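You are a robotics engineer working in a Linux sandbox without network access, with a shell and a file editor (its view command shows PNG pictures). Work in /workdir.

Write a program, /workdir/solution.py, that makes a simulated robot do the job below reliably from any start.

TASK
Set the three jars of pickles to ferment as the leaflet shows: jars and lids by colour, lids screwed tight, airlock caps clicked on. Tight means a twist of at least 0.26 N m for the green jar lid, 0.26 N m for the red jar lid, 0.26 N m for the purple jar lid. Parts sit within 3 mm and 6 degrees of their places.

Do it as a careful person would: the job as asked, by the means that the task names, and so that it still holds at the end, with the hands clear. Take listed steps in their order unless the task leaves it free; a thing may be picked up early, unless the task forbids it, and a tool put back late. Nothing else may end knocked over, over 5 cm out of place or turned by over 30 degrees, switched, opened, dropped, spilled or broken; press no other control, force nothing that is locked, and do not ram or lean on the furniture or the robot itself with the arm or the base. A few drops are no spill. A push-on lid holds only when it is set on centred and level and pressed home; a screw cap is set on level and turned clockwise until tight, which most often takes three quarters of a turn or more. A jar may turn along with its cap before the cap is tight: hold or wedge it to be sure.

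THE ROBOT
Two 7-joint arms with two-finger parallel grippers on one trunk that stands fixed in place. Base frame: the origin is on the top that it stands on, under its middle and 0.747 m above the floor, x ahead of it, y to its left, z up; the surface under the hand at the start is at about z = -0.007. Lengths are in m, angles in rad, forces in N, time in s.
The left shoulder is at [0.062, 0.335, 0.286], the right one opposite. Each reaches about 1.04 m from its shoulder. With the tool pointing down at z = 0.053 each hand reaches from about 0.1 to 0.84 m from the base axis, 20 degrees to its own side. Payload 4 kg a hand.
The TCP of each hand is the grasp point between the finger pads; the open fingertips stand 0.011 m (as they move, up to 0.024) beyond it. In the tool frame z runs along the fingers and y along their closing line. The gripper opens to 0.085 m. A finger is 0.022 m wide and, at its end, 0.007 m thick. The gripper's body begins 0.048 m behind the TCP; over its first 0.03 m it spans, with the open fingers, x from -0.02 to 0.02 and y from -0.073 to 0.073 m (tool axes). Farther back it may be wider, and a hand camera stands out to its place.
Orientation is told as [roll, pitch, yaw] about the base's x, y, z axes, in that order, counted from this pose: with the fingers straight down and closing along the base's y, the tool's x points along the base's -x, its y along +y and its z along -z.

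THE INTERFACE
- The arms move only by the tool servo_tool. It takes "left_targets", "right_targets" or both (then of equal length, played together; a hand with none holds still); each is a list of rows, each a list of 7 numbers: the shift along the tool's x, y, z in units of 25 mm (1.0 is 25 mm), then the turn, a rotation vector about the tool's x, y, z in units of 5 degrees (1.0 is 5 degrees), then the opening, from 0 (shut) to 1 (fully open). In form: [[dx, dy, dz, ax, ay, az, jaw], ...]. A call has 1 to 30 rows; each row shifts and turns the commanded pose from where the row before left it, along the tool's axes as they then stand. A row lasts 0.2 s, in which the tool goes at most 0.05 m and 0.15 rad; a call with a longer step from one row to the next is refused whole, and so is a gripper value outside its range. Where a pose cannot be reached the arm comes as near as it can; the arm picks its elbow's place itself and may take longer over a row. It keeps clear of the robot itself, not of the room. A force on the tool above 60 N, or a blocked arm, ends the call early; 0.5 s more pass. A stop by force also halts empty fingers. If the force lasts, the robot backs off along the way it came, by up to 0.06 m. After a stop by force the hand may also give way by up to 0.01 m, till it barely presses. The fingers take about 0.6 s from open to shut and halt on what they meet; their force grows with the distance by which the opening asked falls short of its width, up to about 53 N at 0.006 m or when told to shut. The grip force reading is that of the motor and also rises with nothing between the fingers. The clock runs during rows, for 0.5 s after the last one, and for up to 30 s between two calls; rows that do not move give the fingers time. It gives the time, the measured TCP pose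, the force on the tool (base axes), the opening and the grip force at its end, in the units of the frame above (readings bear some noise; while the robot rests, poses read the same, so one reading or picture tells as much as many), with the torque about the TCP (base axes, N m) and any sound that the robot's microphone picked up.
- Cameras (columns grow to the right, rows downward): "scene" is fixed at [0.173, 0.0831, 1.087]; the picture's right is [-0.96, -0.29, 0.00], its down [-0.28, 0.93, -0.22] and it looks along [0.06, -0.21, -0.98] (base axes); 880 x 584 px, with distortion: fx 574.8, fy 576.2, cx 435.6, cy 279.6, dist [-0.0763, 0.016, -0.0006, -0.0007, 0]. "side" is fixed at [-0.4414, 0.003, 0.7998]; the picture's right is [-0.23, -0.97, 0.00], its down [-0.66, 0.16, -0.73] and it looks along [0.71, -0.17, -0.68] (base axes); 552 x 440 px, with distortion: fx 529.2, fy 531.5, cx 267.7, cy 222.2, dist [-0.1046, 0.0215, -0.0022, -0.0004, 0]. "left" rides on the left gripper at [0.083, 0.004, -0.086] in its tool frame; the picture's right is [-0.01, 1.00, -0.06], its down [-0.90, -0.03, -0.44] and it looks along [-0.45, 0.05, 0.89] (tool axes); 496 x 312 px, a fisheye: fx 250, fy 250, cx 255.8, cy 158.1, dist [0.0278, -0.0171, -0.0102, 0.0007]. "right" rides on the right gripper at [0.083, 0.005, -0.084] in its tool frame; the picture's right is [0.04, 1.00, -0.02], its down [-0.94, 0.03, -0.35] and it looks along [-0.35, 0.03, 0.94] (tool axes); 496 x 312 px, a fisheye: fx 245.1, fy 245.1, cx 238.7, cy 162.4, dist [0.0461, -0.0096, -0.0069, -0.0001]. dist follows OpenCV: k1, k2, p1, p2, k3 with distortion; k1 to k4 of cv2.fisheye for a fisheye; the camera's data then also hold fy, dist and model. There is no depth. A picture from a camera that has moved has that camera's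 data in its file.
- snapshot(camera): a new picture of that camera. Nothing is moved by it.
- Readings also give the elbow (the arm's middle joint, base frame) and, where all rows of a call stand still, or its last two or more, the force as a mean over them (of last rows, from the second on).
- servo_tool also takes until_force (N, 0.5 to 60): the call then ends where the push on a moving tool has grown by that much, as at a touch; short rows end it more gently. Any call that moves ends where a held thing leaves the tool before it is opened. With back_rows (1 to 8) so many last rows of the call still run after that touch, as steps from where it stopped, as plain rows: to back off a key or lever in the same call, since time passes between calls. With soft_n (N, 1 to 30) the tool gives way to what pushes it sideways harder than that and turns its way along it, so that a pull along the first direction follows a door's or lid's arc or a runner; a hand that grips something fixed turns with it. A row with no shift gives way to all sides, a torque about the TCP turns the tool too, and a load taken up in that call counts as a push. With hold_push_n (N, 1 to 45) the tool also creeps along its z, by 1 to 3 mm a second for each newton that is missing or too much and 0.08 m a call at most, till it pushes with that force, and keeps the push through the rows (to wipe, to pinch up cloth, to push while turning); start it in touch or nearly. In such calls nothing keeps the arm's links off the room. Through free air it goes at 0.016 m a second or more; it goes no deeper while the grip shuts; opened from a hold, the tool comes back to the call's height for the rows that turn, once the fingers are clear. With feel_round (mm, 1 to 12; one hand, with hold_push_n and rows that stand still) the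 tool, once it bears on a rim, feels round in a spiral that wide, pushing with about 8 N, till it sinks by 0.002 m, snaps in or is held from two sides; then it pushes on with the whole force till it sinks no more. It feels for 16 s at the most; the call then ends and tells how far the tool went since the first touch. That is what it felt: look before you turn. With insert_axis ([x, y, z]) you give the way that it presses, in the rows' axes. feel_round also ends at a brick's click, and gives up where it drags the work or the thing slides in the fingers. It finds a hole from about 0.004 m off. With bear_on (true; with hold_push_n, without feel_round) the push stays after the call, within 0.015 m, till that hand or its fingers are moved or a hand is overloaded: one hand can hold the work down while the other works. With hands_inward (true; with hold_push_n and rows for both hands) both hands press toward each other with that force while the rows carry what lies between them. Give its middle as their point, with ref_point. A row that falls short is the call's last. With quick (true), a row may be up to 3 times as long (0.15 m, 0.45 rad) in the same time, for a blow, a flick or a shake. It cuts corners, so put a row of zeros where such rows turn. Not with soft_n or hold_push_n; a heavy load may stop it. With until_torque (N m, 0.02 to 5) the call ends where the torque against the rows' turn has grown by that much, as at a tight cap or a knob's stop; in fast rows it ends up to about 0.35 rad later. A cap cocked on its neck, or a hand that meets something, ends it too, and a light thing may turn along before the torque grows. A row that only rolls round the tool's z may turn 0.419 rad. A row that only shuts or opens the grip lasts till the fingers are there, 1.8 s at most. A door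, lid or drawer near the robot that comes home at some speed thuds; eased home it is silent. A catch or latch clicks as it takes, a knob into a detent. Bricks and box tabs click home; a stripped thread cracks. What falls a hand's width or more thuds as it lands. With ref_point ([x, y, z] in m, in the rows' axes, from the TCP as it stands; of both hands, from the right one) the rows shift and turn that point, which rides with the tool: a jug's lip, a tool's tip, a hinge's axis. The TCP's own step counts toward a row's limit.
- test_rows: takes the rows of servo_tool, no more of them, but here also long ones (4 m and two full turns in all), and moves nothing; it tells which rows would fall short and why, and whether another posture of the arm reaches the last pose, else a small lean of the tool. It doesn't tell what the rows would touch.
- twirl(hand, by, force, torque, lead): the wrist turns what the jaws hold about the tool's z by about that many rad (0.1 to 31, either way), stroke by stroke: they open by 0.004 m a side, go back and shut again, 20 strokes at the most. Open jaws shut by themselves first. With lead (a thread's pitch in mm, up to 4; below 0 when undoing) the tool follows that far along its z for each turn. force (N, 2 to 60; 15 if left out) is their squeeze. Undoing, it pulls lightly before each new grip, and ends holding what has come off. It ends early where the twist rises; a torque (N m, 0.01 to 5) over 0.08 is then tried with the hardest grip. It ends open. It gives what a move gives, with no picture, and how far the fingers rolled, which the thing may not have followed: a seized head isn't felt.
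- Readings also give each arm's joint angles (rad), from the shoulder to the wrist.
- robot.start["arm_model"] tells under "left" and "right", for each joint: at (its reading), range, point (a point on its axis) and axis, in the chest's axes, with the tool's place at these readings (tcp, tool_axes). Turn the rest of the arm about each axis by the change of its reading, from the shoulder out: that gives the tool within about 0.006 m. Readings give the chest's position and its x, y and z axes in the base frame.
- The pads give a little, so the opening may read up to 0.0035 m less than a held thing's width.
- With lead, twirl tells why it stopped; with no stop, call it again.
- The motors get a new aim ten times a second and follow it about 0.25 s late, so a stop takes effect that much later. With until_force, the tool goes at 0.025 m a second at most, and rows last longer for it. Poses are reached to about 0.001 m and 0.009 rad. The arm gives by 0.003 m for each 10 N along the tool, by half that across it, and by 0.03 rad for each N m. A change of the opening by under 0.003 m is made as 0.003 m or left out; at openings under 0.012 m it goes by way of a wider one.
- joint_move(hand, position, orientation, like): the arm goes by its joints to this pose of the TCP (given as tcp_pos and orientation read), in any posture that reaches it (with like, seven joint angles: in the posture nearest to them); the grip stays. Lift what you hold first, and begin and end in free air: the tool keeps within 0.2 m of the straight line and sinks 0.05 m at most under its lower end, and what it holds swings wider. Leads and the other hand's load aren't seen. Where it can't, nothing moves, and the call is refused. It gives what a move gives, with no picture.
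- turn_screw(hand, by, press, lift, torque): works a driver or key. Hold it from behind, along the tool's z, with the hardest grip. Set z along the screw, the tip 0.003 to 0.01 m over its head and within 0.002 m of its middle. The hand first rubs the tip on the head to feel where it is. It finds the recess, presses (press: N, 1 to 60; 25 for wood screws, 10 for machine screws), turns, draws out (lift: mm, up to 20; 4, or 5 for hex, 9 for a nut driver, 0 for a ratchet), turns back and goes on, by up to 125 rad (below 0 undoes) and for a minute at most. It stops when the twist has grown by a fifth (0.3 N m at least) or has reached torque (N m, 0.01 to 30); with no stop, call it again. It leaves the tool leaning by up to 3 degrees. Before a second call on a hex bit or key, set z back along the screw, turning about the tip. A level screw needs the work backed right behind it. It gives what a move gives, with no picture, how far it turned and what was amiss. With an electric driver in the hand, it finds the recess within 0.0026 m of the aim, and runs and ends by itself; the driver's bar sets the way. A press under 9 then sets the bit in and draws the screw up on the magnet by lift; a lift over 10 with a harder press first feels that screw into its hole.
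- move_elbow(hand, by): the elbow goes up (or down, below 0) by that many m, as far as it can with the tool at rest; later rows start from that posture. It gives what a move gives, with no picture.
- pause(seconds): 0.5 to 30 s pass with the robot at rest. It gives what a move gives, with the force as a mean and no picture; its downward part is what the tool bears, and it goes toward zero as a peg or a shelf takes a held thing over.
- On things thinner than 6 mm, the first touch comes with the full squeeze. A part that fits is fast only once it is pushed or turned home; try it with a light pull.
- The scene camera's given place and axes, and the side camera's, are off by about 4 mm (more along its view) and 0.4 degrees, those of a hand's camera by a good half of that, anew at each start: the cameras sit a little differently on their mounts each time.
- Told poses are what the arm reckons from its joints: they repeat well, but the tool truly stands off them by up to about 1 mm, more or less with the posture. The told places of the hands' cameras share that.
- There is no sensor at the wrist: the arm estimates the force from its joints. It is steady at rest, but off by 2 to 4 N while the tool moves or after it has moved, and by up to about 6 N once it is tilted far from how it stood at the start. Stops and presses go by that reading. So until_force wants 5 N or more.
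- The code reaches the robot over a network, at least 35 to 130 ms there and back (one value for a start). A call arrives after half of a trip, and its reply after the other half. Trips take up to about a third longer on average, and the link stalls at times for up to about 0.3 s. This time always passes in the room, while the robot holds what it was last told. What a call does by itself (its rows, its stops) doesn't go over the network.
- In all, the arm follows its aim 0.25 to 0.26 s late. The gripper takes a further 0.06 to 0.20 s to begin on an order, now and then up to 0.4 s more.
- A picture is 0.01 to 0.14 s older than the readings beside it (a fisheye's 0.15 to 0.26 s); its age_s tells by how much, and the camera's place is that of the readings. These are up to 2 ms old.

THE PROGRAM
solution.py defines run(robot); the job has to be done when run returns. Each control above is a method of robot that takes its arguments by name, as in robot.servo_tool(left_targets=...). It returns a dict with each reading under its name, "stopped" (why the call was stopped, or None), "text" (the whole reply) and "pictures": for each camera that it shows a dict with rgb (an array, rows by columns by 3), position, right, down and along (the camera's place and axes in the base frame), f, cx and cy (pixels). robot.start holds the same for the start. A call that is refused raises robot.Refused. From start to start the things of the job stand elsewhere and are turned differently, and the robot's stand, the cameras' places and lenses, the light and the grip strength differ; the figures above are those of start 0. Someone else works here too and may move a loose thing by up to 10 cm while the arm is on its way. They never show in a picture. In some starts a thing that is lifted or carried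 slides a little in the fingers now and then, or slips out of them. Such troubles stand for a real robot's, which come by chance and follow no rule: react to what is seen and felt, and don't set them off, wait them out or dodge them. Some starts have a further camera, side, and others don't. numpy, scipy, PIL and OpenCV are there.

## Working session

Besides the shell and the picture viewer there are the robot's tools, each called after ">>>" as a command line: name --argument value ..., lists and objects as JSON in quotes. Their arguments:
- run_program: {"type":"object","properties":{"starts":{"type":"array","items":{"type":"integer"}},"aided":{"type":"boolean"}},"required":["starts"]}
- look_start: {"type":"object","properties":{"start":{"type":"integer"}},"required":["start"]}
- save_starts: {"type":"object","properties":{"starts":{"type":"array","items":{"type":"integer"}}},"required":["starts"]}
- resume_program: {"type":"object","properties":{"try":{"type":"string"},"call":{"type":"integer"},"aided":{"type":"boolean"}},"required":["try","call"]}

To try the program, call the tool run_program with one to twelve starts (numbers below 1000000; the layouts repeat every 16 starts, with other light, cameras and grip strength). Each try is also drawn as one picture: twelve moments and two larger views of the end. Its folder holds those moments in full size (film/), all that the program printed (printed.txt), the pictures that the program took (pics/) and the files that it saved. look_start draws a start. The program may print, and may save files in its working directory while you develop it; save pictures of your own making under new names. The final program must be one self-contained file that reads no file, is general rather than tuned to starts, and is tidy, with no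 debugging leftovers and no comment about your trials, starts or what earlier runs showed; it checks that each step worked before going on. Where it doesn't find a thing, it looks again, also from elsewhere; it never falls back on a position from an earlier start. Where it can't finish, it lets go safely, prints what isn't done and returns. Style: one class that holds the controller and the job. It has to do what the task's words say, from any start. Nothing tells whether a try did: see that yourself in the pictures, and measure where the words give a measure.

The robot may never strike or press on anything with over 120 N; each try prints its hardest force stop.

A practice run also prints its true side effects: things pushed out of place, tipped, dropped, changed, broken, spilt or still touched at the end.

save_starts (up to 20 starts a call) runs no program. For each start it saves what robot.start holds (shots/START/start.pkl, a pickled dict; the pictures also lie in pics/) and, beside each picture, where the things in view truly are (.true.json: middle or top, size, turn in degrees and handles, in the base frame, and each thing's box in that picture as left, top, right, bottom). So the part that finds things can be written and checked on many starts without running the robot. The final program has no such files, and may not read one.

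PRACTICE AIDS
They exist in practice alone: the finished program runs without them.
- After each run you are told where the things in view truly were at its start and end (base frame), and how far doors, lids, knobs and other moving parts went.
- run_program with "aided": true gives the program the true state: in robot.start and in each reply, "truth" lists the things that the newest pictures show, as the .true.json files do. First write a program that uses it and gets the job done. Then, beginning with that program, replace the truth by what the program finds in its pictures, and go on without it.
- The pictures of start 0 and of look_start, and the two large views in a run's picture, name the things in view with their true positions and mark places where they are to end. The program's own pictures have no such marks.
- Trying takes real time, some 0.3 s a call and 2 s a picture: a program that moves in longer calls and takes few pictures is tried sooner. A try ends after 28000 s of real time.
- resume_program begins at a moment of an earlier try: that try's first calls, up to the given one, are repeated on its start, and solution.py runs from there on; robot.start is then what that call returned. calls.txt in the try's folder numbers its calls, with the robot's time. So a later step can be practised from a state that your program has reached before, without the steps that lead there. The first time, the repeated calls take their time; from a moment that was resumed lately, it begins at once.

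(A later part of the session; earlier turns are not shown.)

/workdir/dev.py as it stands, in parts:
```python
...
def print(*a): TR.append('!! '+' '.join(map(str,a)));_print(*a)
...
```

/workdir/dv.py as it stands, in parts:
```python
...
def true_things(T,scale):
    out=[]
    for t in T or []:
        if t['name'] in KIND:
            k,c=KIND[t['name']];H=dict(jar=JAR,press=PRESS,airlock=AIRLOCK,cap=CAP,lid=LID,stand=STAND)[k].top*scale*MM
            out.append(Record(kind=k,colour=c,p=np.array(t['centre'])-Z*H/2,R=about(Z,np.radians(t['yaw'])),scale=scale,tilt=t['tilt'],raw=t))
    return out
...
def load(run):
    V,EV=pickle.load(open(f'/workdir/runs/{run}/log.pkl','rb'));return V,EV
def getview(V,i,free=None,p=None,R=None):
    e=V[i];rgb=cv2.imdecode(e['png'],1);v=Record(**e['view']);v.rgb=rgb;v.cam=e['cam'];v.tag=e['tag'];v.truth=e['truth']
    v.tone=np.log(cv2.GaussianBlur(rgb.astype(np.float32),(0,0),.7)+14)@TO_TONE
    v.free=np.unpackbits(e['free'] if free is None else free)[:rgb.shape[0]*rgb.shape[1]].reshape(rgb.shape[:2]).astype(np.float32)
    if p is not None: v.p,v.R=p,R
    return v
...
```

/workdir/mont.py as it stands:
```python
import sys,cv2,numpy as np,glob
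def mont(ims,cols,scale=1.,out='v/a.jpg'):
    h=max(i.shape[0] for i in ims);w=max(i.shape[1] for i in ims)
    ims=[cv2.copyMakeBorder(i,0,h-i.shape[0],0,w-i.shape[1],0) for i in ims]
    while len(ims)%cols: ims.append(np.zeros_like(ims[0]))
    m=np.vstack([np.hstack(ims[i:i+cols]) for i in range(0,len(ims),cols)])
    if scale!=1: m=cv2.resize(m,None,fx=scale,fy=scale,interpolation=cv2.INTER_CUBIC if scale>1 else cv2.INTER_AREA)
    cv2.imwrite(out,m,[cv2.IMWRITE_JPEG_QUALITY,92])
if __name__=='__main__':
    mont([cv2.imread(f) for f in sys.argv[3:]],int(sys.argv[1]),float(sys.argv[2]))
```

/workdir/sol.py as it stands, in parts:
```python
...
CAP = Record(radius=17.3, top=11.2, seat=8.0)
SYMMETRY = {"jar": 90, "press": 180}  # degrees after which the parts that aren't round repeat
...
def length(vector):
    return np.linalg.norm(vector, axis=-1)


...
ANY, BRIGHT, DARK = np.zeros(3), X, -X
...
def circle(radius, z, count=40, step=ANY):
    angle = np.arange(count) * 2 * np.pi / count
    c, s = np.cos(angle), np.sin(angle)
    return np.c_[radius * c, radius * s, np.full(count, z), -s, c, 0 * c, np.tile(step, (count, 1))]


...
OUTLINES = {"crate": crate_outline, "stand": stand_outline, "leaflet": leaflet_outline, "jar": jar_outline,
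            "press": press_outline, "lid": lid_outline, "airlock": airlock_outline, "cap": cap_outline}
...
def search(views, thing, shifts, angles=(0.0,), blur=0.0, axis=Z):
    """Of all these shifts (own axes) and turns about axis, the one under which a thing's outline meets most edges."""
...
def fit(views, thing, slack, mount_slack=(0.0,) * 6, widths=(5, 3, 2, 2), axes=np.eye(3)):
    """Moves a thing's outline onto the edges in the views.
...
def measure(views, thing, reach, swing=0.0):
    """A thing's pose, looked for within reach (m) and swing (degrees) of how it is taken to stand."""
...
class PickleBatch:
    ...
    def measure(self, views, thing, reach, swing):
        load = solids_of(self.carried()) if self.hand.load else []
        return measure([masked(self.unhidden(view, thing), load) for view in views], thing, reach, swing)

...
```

View /workdir/v/a.jpg

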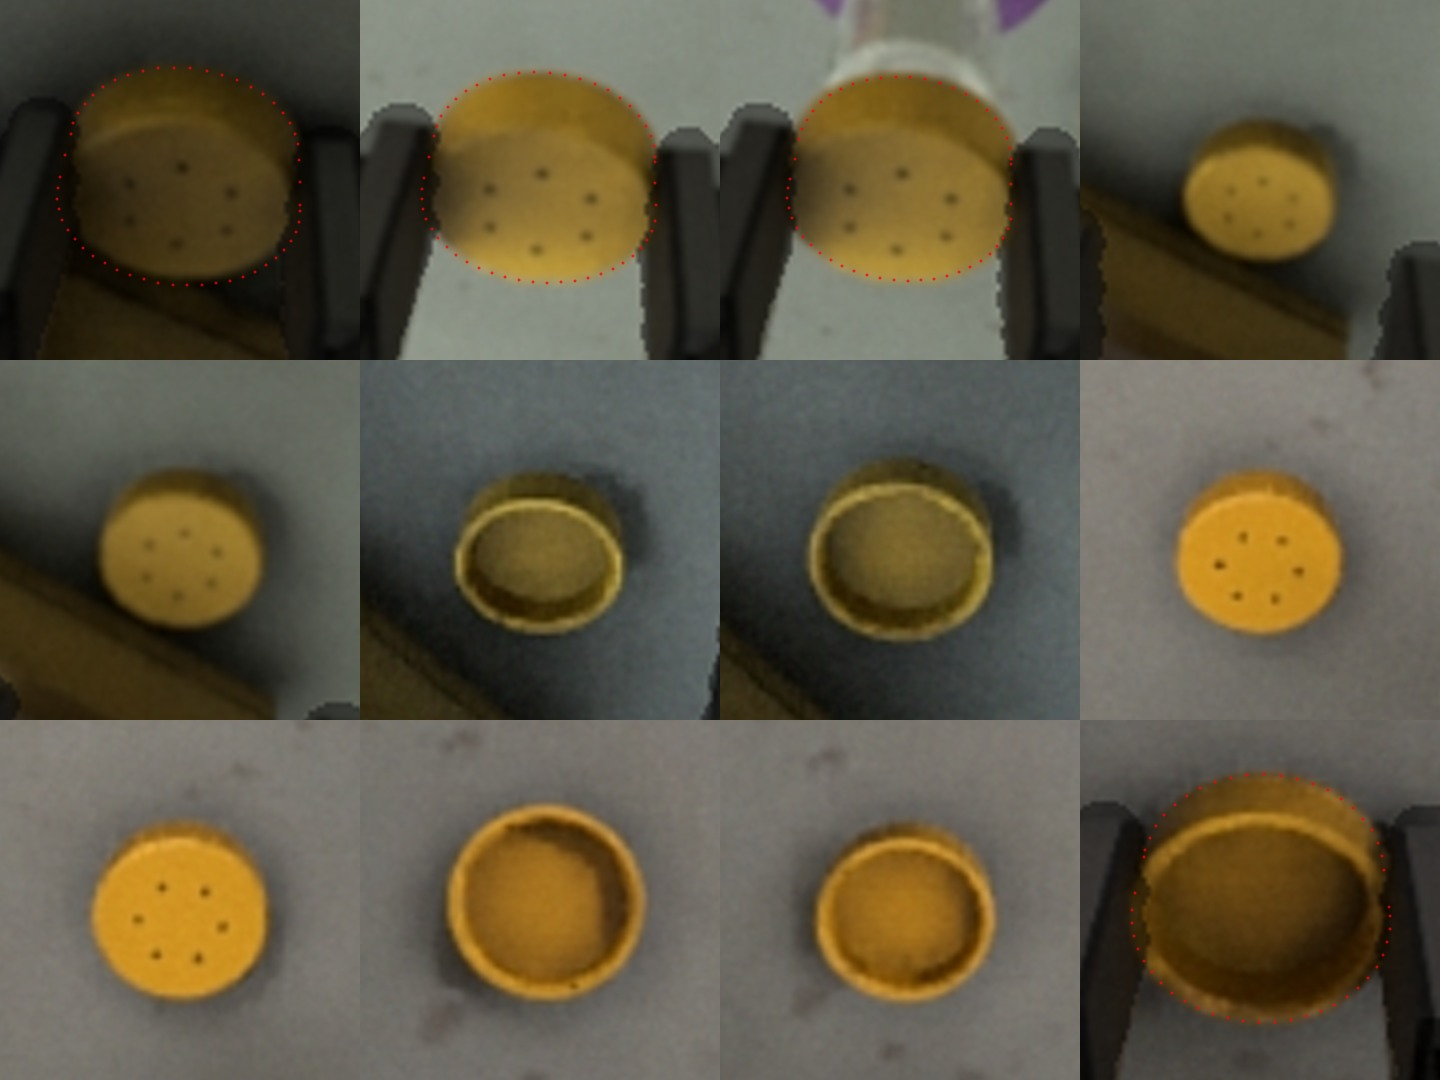

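```bash
cd /workdir && cat > s8.py <<'E'
from dv import *;import sol
old=sol.cap_outline
def mk(ring,hole,sil=1,n=6):
    def f(thing,eye):
        return np.vstack([old(thing,eye)[:999*sil]]+[circle(hole,CAP.top,n,DARK)+np.r_[c,np.zeros(6)] for c in circle(ring,0,6)[:,:3]])
    return f
sol.SYMMETRY['cap']=60
data=[]
for run in sorted(glob.glob('runs/01[12]*')):
    V,EV=load(run[5:])
    for k,e in enumerate(EV):
        if e[0]=='measure_held' and e[3].kind=='cap' and EV[k-1][0]=='measure' and EV[k-1][3].kind=='cap':
            m=EV[k-1];vs=[getview(V,i,f) for i,f in m[2]];T=[t for t in true_things(vs[-1].truth,m[3].scale) if t.kind=='cap' and length(t.p-m[5].p)<.01]
            if T and T[0].tilt<10: data.append((run,k,vs,getview(V,*e[2][0]),m[5],T[0],V[e[2][0][0]]['pose']))
out=[]
for run,k,vs,hv,m,T,(p,R) in data:
    sol.OUTLINES['cap']=mk(8.6,1.1,0)
    a=measure(vs,m,.003,90);a2=fit(vs,a,[.003,.003,.002,0,0,.05,.1],widths=(2,2))
    h=fit([hv],a,[.002,.002,.0002,0,0,.05,.1],widths=(3,2,2))
    sol.OUTLINES['cap']=mk(8.6,1.1,1,8)
    b=measure(vs,m,.003,90)
    f=lambda t:((t.p-T.p)@R*1e3)[:2]
    out.append(np.r_[f(m),f(a),f(b),f(h),((h.p-p)@R*1e3)[1],a.support,b.support,h.support,a2.scale/m.scale*8.6,(a2.p-m.p)[2]*1e3,h.scale/m.scale*8.6])
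    if np.abs(out[-1][:8]).max()>1.6: print(run[-10:],k,out[-1].round(1))
out=np.array(out);print(len(out),'\nmean',out.mean(0).round(2),'\nstd ',out.std(0).round(2),'\nmin',out.min(0).round(2))
E
python3 s8.py
```

```text
11_start28 147 [-0.4  0.3 -0.8  0.5 -0.6  0.4 -1.7  0.7  0.4  1.   0.9  1.   8.2  1.   8.3]
11_start29 324 [-1.4  0.1 -1.1  0.1 -1.2  0.1 -1.9  0.5  0.2  1.   1.   1.   8.2  1.5  8.2]
11_start36 139 [-0.3  0.3 -0.8  0.4 -0.6  0.3 -1.6  1.2  0.6  0.9  0.9  1.   8.2  1.5  8.2]
11_start36 146 [-1.5  0.5 -1.2  0.4 -1.3  0.4 -1.9  1.1  0.7  1.   0.9  0.9  8.2  1.5  8.2]
11_start38 148 [-0.3 -0.6 -0.5 -0.5 -0.4 -0.6 -1.6 -1.2 -0.4  1.   0.9  1.   8.2  2.4  8.3]
11_start38 159 [ 0.4 -0.2 -0.2 -0.2  0.2 -0.2 -1.9 -0.2 -0.3  0.9  0.9  1.   8.2  2.9  8.3]
12_start29 140 [-1.1  0.3 -0.9  0.3 -1.   0.3 -2.5  0.4  0.2  1.   1.   1.   8.2 -0.1  8.2]
12_start32 125 [-1.6 -0.3 -1.2 -0.4 -1.4 -0.4 -2.   0.2  0.4  1.   0.9  1.   8.3  0.2  8.3]
12_start32 134 [-1.9  0.5 -1.8  0.6 -1.8  0.6 -2.4  0.7  0.4  1.   1.   1.   8.3  0.2  8.3]
12_start33 134 [-0.9 -0.6 -1.1 -0.6 -1.  -0.6 -2.1 -1.2 -0.1  1.   1.   1.   8.2  1.3  8.3]
12_start34 116 [-0.2 -0.6 -0.6 -0.5 -0.4 -0.6 -1.6 -0.8  0.   0.9  1.   0.9  8.1  1.4  8.2]
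12_start35 147 [-1.1 -0.6 -1.  -0.5 -1.  -0.6 -1.6 -0.7 -0.1  1.   1.   1.   8.2 -0.2  8.2]
12_start39 116 [-0.5 -0.7 -0.8 -0.6 -0.7 -0.7 -1.7 -1.  -0.1  0.9  0.9  1.   8.2  2.2  8.2]
12_start39 134 [-1.5 -0.8 -1.5 -0.8 -1.5 -0.8 -2.8 -0.7 -0.2  1.   1.   1.   8.2  0.8  8.2]
12_start41 134 [-2.2 -1.1 -0.9 -0.5 -1.7 -0.7 -1.3 -1.5 -0.1  1.   0.8  1.   8.4  0.1  8.3]
12_start44 131 [-0.9 -0.1 -1.1 -0.1 -1.  -0.1 -2.1 -0.   0.3  1.   1.   1.   8.2  1.   8.2]
12_start44 140 [-0.7 -0.2 -1.2 -0.2 -0.9 -0.2 -2.2  0.1  0.3  1.   0.9  1.   8.1  1.9  8.3]
12_start45 140 [-1.4 -0.3 -1.  -0.2 -1.2 -0.2 -1.7 -0.5 -0.2  1.   1.   1.   8.2 -0.2  8.2]
12_start46 116 [-1.3  1.4 -1.   1.5 -1.1  1.5 -2.   1.2  0.4  1.   0.9  1.   8.3 -0.1  8.3]
65 
mean [-0.26 -0.   -0.39  0.04 -0.33  0.02 -1.16  0.03  0.1   0.99  0.94  0.97  8.19  1.03  8.2 ] 
std  [0.69 0.58 0.56 0.57 0.61 0.58 0.67 0.78 0.29 0.02 0.04 0.03 0.05 0.72 0.07] 
min [-2.22 -1.11 -1.8  -1.18 -1.83 -1.16 -2.76 -1.52 -0.41  0.92  0.78  0.87  8.11 -0.37  8.05]
```

```bash
cd /workdir && sed -i 's/8\.6/8.2/g; s/>1.6: print/>2.2: print/' s8.py && cat >> s8.py <<'E'
print('corr x err vs dz',np.corrcoef(out[:,2],out[:,13])[0,1],np.corrcoef(out[:,6]-out[:,2],out[:,13])[0,1])
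E
python3 s8.py; cat > s9.py <<'E'
from dv import *
import re
from collections import defaultdict
res=defaultdict(list)
for run in sorted(glob.glob('runs/'+sys.argv[1])):
    V,EV=load(run[5:]);L=open(run+'/trace.txt').read().split('\n');done=True
    err=lambda l:np.array(re.search(r'err\[(.*?)\]',l).group(1).split(),float) if 'err[' in l else np.full(3,np.nan)
    for l in L:
        w=l.split()
        if l.startswith('PICK'): kind=w[1];hand='left' if 'left' in l else 'right';done=False
        elif w[:1]==['measure']: be=err(l)
        elif w[:1]==['measure_held']: R=V[int(w[2][1:-1])]['pose'][1]
        elif w[:1]==['LOAD']: le=err(l)
        elif w[:1]==['short'] and 'insert' in l and not done:
            done=True;res[kind].append(np.r_[(le-be)@R,le@R,be@R,float(w[1]),int(run.split('start')[1]),hand=='left'])
for k,r in res.items():
    r=np.array(r);r=r[np.abs(r[:,:9]).max(1)<5];print(k,len(r),'mean',r.mean(0)[:9].round(2),'std',r.std(0)[:9].round(2))
    for x in r[r[:,9]>3.5]: print('     ',x.round(1))
E
python3 s9.py '012*'
```

```text
12_start39 134 [-1.5 -0.8 -1.4 -0.8 -1.5 -0.8 -2.5 -0.7 -0.2  1.   1.   0.9  8.2  0.5  8.1]
12_start41 134 [-2.2 -1.1 -0.7 -0.5 -1.7 -0.6 -0.9 -1.5 -0.1  1.   0.8  1.   8.3  0.1  8.3]
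65 
mean [-0.26 -0.   -0.31  0.03 -0.29  0.02 -0.87  0.03  0.1   0.99  0.94  0.93  8.15  0.7   8.1 ] 
std  [0.69 0.58 0.54 0.57 0.6  0.57 0.66 0.77 0.29 0.01 0.04 0.07 0.05 0.68 0.08] 
min [-2.22 -1.11 -1.68 -1.18 -1.78 -1.16 -2.46 -1.49 -0.4   0.94  0.79  0.75  8.06 -0.6   7.95]
corr x err vs dz 0.11895688134993881 -0.3036607648988829
jar 0 mean [nan nan nan nan nan nan nan nan nan] std [nan nan nan nan nan nan nan nan nan]
press 35 mean [ 0.08 -0.08  0.05  0.07 -0.13 -0.08 -0.01 -0.05 -0.13] std [0.46 0.4  0.52 0.53 0.42 0.5  0.51 0.46 0.43]
lid 35 mean [-0.09 -0.18 -0.37 -0.13 -0.05 -0.51 -0.04  0.13 -0.14] std [0.56 0.59 0.49 0.5  0.34 0.5  0.48 0.49 0.43]
      [-0.8 -1.2  0.5 -0.7 -0.7  0.2  0.   0.5 -0.3  7.  29.   1. ]
airlock 35 mean [-0.   -0.12  0.35 -0.23  0.09  0.16 -0.22  0.22 -0.19] std [0.54 0.49 0.55 0.44 0.42 0.53 0.42 0.61 0.29]
      [-0.2  0.6  0.7 -0.3  0.8  0.4 -0.1  0.2 -0.3 10.7 33.   0. ]
      [ 0.  -0.8  0.3 -0.4  0.4  0.3 -0.4  1.2  0.  11.1 35.   0. ]
cap 44 mean [-0.25 -0.08 -0.78 -0.31 -0.08  0.16 -0.06 -0.    0.94] std [0.7  0.49 0.54 0.75 0.42 0.46 0.47 0.5  0.54]
      [-0.1  1.1 -0.9 -0.2  0.7  0.6 -0.1 -0.4  1.5  6.5 34.   0. ]
      [ 0.5 -0.5 -2.   0.7  0.1 -0.5  0.2  0.6  1.5  7.5 34.   0. ]
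      [ 0.9 -0.7 -0.4 -0.1 -0.1  0.4 -1.   0.6  0.8  4.4 35.   0. ]
      [-0.1 -0.4 -0.2 -0.1  0.2  0.6 -0.   0.6  0.8  7.1 35.   0. ]
      [-0.9 -0.4 -0.9 -0.8 -0.7  0.1  0.1 -0.3  1.   6.6 39.   0. ]
      [-1.8 -0.2 -0.5 -1.8  0.   0.6  0.1  0.2  1.1  7.9 41.   0. ]
      [ 0.1 -0.6 -0.9  0.2 -0.5  0.2  0.1  0.2  1.1  8.3 41.   1. ]
      [-0.1  0.9  0.  -0.4  0.4  1.1 -0.4 -0.5  1.1  8.  41.   0. ]
      [ 0.1  0.1 -1.3  0.7 -0.  -0.2  0.6 -0.1  1.1  8.3 41.   1. ]
      [-0.1 -0.1 -0.9  0.1 -0.1  0.8  0.2  0.1  1.7  8.1 43.   0. ]
      [-0.2  0.1 -0.7 -0.6 -0.2  1.  -0.4 -0.3  1.7  8.1 43.   0. ]
      [ 0.4  0.6 -1.3  0.4 -0.1  0.4 -0.1 -0.6  1.7  7.7 43.   0. ]
      [-1.8  0.1 -1.4 -1.   0.2  0.3  0.8  0.1  1.7  8.2 43.   0. ]
      [ 0.4 -1.1 -1.1  1.7  0.2 -0.3  1.3  1.3  0.8  6.7 44.   0. ]
      [ 0.5 -0.2  0.3  0.  -0.4  0.7 -0.5 -0.2  0.4  5.8 47.   1. ]/workdir/s9.py:17: RuntimeWarning: Mean of empty slice.
  r=np.array(r);r=r[np.abs(r[:,:9]).max(1)<5];print(k,len(r),'mean',r.mean(0)[:9].round(2),'std',r.std(0)[:9].round(2))
numpy/_core/_methods.py:136: RuntimeWarning: invalid value encountered in divide
  ret = um.true_divide(
numpy/_core/_methods.py:222: RuntimeWarning: Degrees of freedom <= 0 for slice
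  ret = _var(a, axis=axis, dtype=dtype, out=out, ddof=ddof,
numpy/_core/_methods.py:180: RuntimeWarning: invalid value encountered in divide
  arrmean = um.true_divide(arrmean, div, out=arrmean,
numpy/_core/_methods.py:211: RuntimeWarning: invalid value encountered in divide
  ret = um.true_divide(
```

```bash
cd /workdir && grep -n 'upright\|hold\.\|stance\|angles' src/*.py | grep -v '"""\|^src/c_' | cut -c1-170
```

```text
src/d_find.py:81:    turns = thing.kind in (*SYMMETRY, "crate", "stand") or not upright(thing)
src/d_find.py:82:    angles = np.radians(ticks(min(swing, 9) * turns, 3))
src/d_find.py:83:    found = search(views, thing, level_shifts(reach, reach, MM) @ thing.R, angles)
src/d_find.py:85:        found = best(search(views, changed(found, R=R), level_shifts(0.003, 0.003, MM), angles)
src/d_find.py:150:    if not upright(guess):
src/d_find.py:174:            one.p = one.p + STAND.lift * size * Z * (distance(one.p + 0.005 * Z, stand) < 0)
src/d_find.py:186:        return distance(thing.p + 0.012 * Z, all_solids(other for other in known if other.kind != "stand")) > 0.004
src/e_arm.py:78:# A solid is a box with rounded upright edges: half length, half width, rounding, foot and top (mm).
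src/e_arm.py:147:def distance(points, solids):
src/e_arm.py:160:    return (distance(centres, solids) - radii).min(-1)
src/f_plan.py:18:def upright(thing):
src/f_plan.py:23:    return thing.hold.width * thing.scale * MM
src/f_plan.py:38:def grasp_angles(thing):
src/f_plan.py:40:    return np.radians(grid(thing.hold.yaws if upright(thing) else (0, 180), ticks(55, 5)))
src/f_plan.py:43:def grasp_poses(thing, angles):
src/f_plan.py:46:    yaw, lean = angles[..., 0], angles[..., 1]
src/f_plan.py:47:    depth = (hold.middle - hold.low) * size if upright(thing) else hold.width / 2 * size - 2.5 * MM
src/f_plan.py:48:    R = tool_axes(yaw + heading(thing.R[:, 0 if upright(thing) else 2]), lean)
src/f_plan.py:53:    return placed(thing, hold.middle * Z) - (R @ anchor[..., None])[..., 0], R
src/f_plan.py:111:        return np.c_[(distance(centres, solids) - radii).min(1), (centres[..., 2] - radii).min(1)]
src/g_job.py:34:        return np.array(self.now[(hand or self.hand).name + "_joint angles"])
src/g_job.py:262:        start, end = (placed(thing, before.hold.middle * Z) for thing in (before, seen))
src/g_job.py:289:        free = np.minimum(distance(spots + 0.01 * Z, self.obstacles(hand, but)), 0.1)
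src/g_job.py:292:        rise = 0.0 if load.stance[2, 2] > 0.9 else width_of(load) / 2
src/g_job.py:293:        costs, p, R = self.set_down_costs(hand, load, spots[spot] + rise * Z, about(Z, np.radians(yaw)) @ load.stance,
src/g_job.py:304:            held = changed(thing, hold=hold, stance=thing.R)
src/g_job.py:305:            angles = grasp_angles(held)
src/g_job.py:306:            p, R = grasp_poses(held, angles)
src/g_job.py:310:            costs += 2 * (distance(np.linspace(p + R @ EYE, solids_of(thing)[0].p, 12), solids).min(0) < 0)
src/g_job.py:311:            costs += 0.3 * (angles[:, 1] != 0) + 3 * angles[:, 1] ** 2 + 0.5 * (spare < 0.01) + (hold.lean < 0)
src/g_job.py:312:            costs += 0.3 * (hand is not self.hand) + (thing.kind == "jar") * np.abs(wrap(angles[:, 0], np.pi / 2))
src/g_job.py:315:            options += [Record(cost=costs[i], thing=thing, hand=hand, opening=opening, angles=angles[i],
src/g_job.py:326:            if stack and lean_of(load.R) <= load.hold.lean and option.cost + 0.2 < choice.cost:
src/g_job.py:351:        seen.hold, seen.stance = plan.load.hold, seen.R
src/g_job.py:352:        p, R = grasp_poses(seen, plan.angles)
src/g_job.py:385:            if onward < 1 or len(rated) > (12 if upright(thing) else 80):
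src/g_job.py:419:            if distance(lookout + load, self.obstacles(hand)).min() < 0.016:
src/g_job.py:472:        lid.hold, lid.stance = HOLDS["lid"][0], lid.R
src/g_job.py:535:            if thing.kind in ("jar", "stand") or distance(thing.p, filled) > 0.08:
```

```bash
cd /workdir && cat build.sh mk.sh && wc -l src/* && cat src/a_head.py src/b_view.py
```

```text
cd /workdir; cat src/[a-z]_*.py > sol.py
cd /workdir; sh build.sh; (cat sol.py; echo "TRUTH=$1"; cat dev.py $2) > solution.py; python3 -c "import solution"
   86 src/a_head.py
  101 src/b_view.py
  217 src/c_outline.py
  202 src/d_find.py
  160 src/e_arm.py
  135 src/f_plan.py
  614 src/g_job.py
 1515 total
"""Sets three jars of pickles to ferment: jars, presses, lids, airlocks and caps, in that order."""
import itertools
from types import SimpleNamespace as Record

import cv2
import numpy as np
from scipy.sparse.csgraph import dijkstra
from scipy.spatial.transform import Rotation

X, Y, Z = np.eye(3)
MM = 1e-3
TOOL_DOWN = np.diag([-1.0, 1.0, -1.0])
FULL_OPEN = 0.085
EYE = np.array([0.083, 0.0, -0.085])  # about where a hand's camera is, in tool axes
TWIST = 0.6  # N m asked for on a lid, well over the 0.26 that counts as tight
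GIVE = 0.0005  # m by which the arm yields for each newton
COLOURS = ("green", "red", "purple")

# Shapes of the kit in mm; one common scale is measured on the crate at each start.
CRATE = Record(pitch=102.0, pocket=36.3, length=150.7, width=48.7, top=33.0, floor=8.5, label=30.35, label_edge=40.7)
STAND = Record(length=92.0, width=22.5, top=19.3, lift=6.0)
LEAFLET = Record(length=210.0, lean=151.0, top=265.0, depth=190.0)
JAR = Record(half=35.0, corner=8.0, shoulder=88.0, radius=26.0, bore=23.4, top=110.4, filling=79.5,
             label=20.7, label_low=42.0, label_high=65.0)
PRESS = Record(radius=21.1, disc=4.8, top=27.8, tab=10.0, thick=3.0, ring=15.83, hole=2.35)
LID = Record(radius=29.7, skirt=18.0, top=28.7, grommet=10.7, hole=5.3, rests=9.0, tight=14.3)
AIRLOCK = Record(radius=14.35, stem=14.3, stem_radius=4.6, top=56.3)
CAP = Record(radius=17.3, top=11.2, seat=8.0)
SYMMETRY = {"jar": 90, "press": 180}  # degrees after which the parts that aren't round repeat


# ---------------------------------------------------------------- geometry

def turn(vector):
    """Rotation matrices of rotation vectors."""
    vector = np.asarray(vector, float)
    return Rotation.from_rotvec(vector.reshape(-1, 3)).as_matrix().reshape(vector.shape + (3,))


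def about(axis, angle):
    return turn(np.multiply.outer(angle, axis))


def rotvec(matrix):
    return Rotation.from_matrix(matrix).as_rotvec()


def flipped(matrix):
    return np.swapaxes(matrix, -1, -2)


def length(vector):
    return np.linalg.norm(vector, axis=-1)


def unit(vector):
    return vector / (length(vector)[..., None] + 1e-12)


def heading(vector):
    return np.arctan2(vector[..., 1], vector[..., 0])


def wrap(angle, period=2 * np.pi):
    return (angle + period / 2) % period - period / 2


def ticks(reach, step):
    return np.arange(-round(reach / step), round(reach / step) + 1) * step


def grid(*axes):
    return np.stack(np.meshgrid(*axes, indexing="ij"), -1).reshape(-1, len(axes))


def level_shifts(along, across, step):
    return grid(ticks(along, step), ticks(across, step), [0.0])


def changed(record, **fields):
    return Record(**{**vars(record), **fields})



def among(thing, things):
    return any(thing is other for other in things)

# ---------------------------------------------------------------- pictures

TO_TONE = np.array([[0.33, 0.707, 0.408], [0.34, -0.707, 0.408], [0.33, 0.0, -0.816]], np.float32)


def make_view(picture):
    """A picture as log brightness and two log colour ratios, with its camera."""
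    u, _, v = np.linalg.svd(np.column_stack([picture["right"], picture["down"], picture["along"]]))
    rgb = cv2.GaussianBlur(np.asarray(picture["rgb"], np.float32), (0, 0), 0.7)
    view = Record(p=np.array(picture["position"], float), R=u @ v, tone=np.log(rgb + 14) @ TO_TONE,
                  f=np.array([picture["f"], picture.get("fy", picture["f"])]),
                  centre=np.array([picture["cx"], picture["cy"]]), fisheye=picture.get("model") == "fisheye",
                  dist=np.array(picture.get("dist", np.zeros(5)), float), free=np.ones(rgb.shape[:2], np.float32))
    if view.fisheye:
        view.free[length(np.indices(view.free.shape).T[..., ::-1] - view.centre).T > 1.08 * view.f[0]] = 0
    return view


def project(view, points):
    x, y, z = np.moveaxis((points - view.p) @ view.R, -1, 0)
    k = view.dist
    if view.fisheye:
        r = np.hypot(x, y) + 1e-12
        angle = np.arctan2(r, z)
        a2 = np.minimum(angle * angle, 1.7)
        gain = angle * (1 + a2 * (k[0] + a2 * (k[1] + a2 * (k[2] + a2 * k[3])))) / r
        flat = x * gain, y * gain
    else:
        z = np.maximum(z, 0.02)
        x, y = x / z, y / z
        r2 = np.minimum(x * x + y * y, 2.0)
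        gain = 1 + r2 * (k[0] + r2 * (k[1] + r2 * k[4]))
        flat = (x * gain + 2 * k[2] * x * y + k[3] * (r2 + 2 * x * x),
                y * gain + 2 * k[3] * x * y + k[2] * (r2 + 2 * y * y))
    return np.stack(flat, -1) * view.f + view.centre


def sample(image, pixels, border=cv2.BORDER_REPLICATE):
    """Interpolated values of an image at any array of pixel places."""
    flat = np.clip(pixels, -9, 4000).reshape(-1, 2).astype(np.float32)
    block = np.pad(flat, ((0, -len(flat) % 512), (0, 0))).reshape(-1, 512, 2)
    values = cv2.remap(image, block, None, cv2.INTER_LINEAR, borderMode=border)
    return values.reshape((-1,) + image.shape[2:])[:len(flat)].reshape(pixels.shape[:-1] + image.shape[2:])


def in_sight(view, pixels):
    return sample(view.free, pixels, cv2.BORDER_CONSTANT) > 0.99


def hide(view, points):
    """Marks what lies behind the hull of these points as unseen."""
    hull = cv2.convexHull(np.clip(project(view, points), -4000, 4000).round().astype(np.int32))
    cv2.fillConvexPoly(view.free, hull, 0.0)
    cv2.polylines(view.free, [hull], True, 0.0, 4)


def hide_balls(view, centres, radii):
    ring = circle(1.0, 0.0, 10)[:, :3]
    for centre, radius in zip(centres, radii):
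        sight = centre - view.p
        if sight @ view.R[:, 2] > 0.2 * length(sight) and length(sight) > 1.5 * radius:
            across = unit(np.cross(view.R[:, 1], sight))
            hide(view, centre + 1.05 * radius * ring @ [across, unit(np.cross(sight, across)), ANY])


def masked(view, solids):
    """A copy of the view in which these solids, and what lies behind them, count as unseen."""
    view = changed(view, free=view.free.copy())
    for body in solids:
        foot, top = (np.vstack(np.linspace(ring, np.roll(ring, 1, 0), 8)) for ring in np.split(skin(body), 2))
        rings = foot + np.linspace(0, 1, 2 + int(body.half[2] / 0.03))[:, None, None] * (top - foot)
        for points in map(np.vstack, zip(rings, rings[1:])):
            ahead = unit(points - view.p) @ view.R[:, 2] > 0.2
            if ahead.any():
                hide(view, points[ahead])
    return view


def level_plane(centre, reach, step, yaw=0.0):
    """A square grid of points on the level plane through centre."""
    return centre + level_shifts(reach, reach, step).reshape(len(ticks(reach, step)), -1, 3) @ about(Z, yaw).T


def table_tone(view):
    pixels = project(view, level_plane(np.array([0.35, -0.1, 0.0]), 0.36, 0.012))
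    seen = in_sight(view, pixels)
    return np.median(sample(view.tone, pixels)[seen] if seen.sum() > 100 else view.tone[view.free > 0], axis=0)



def steepness(view, points):
    """How well a view shows these points: 1 from right above, 0 when they are out of sight."""
    return in_sight(view, project(view, points)) * unit(points - view.p)[..., 2] ** 4


def mosaic(views, points, cue):
    """The mean of a cue over the views (nan where none sees), from the tones relative to the table's."""
    weights = np.array([steepness(view, points) for view in views])
    cues = np.array([cue(sample(view.tone, project(view, points)) - table_tone(view)) for view in views])
    return ((weights * cues).sum(0) / np.where(weights.sum(0) > 0.01, weights.sum(0), np.nan)).astype(np.float32)
```

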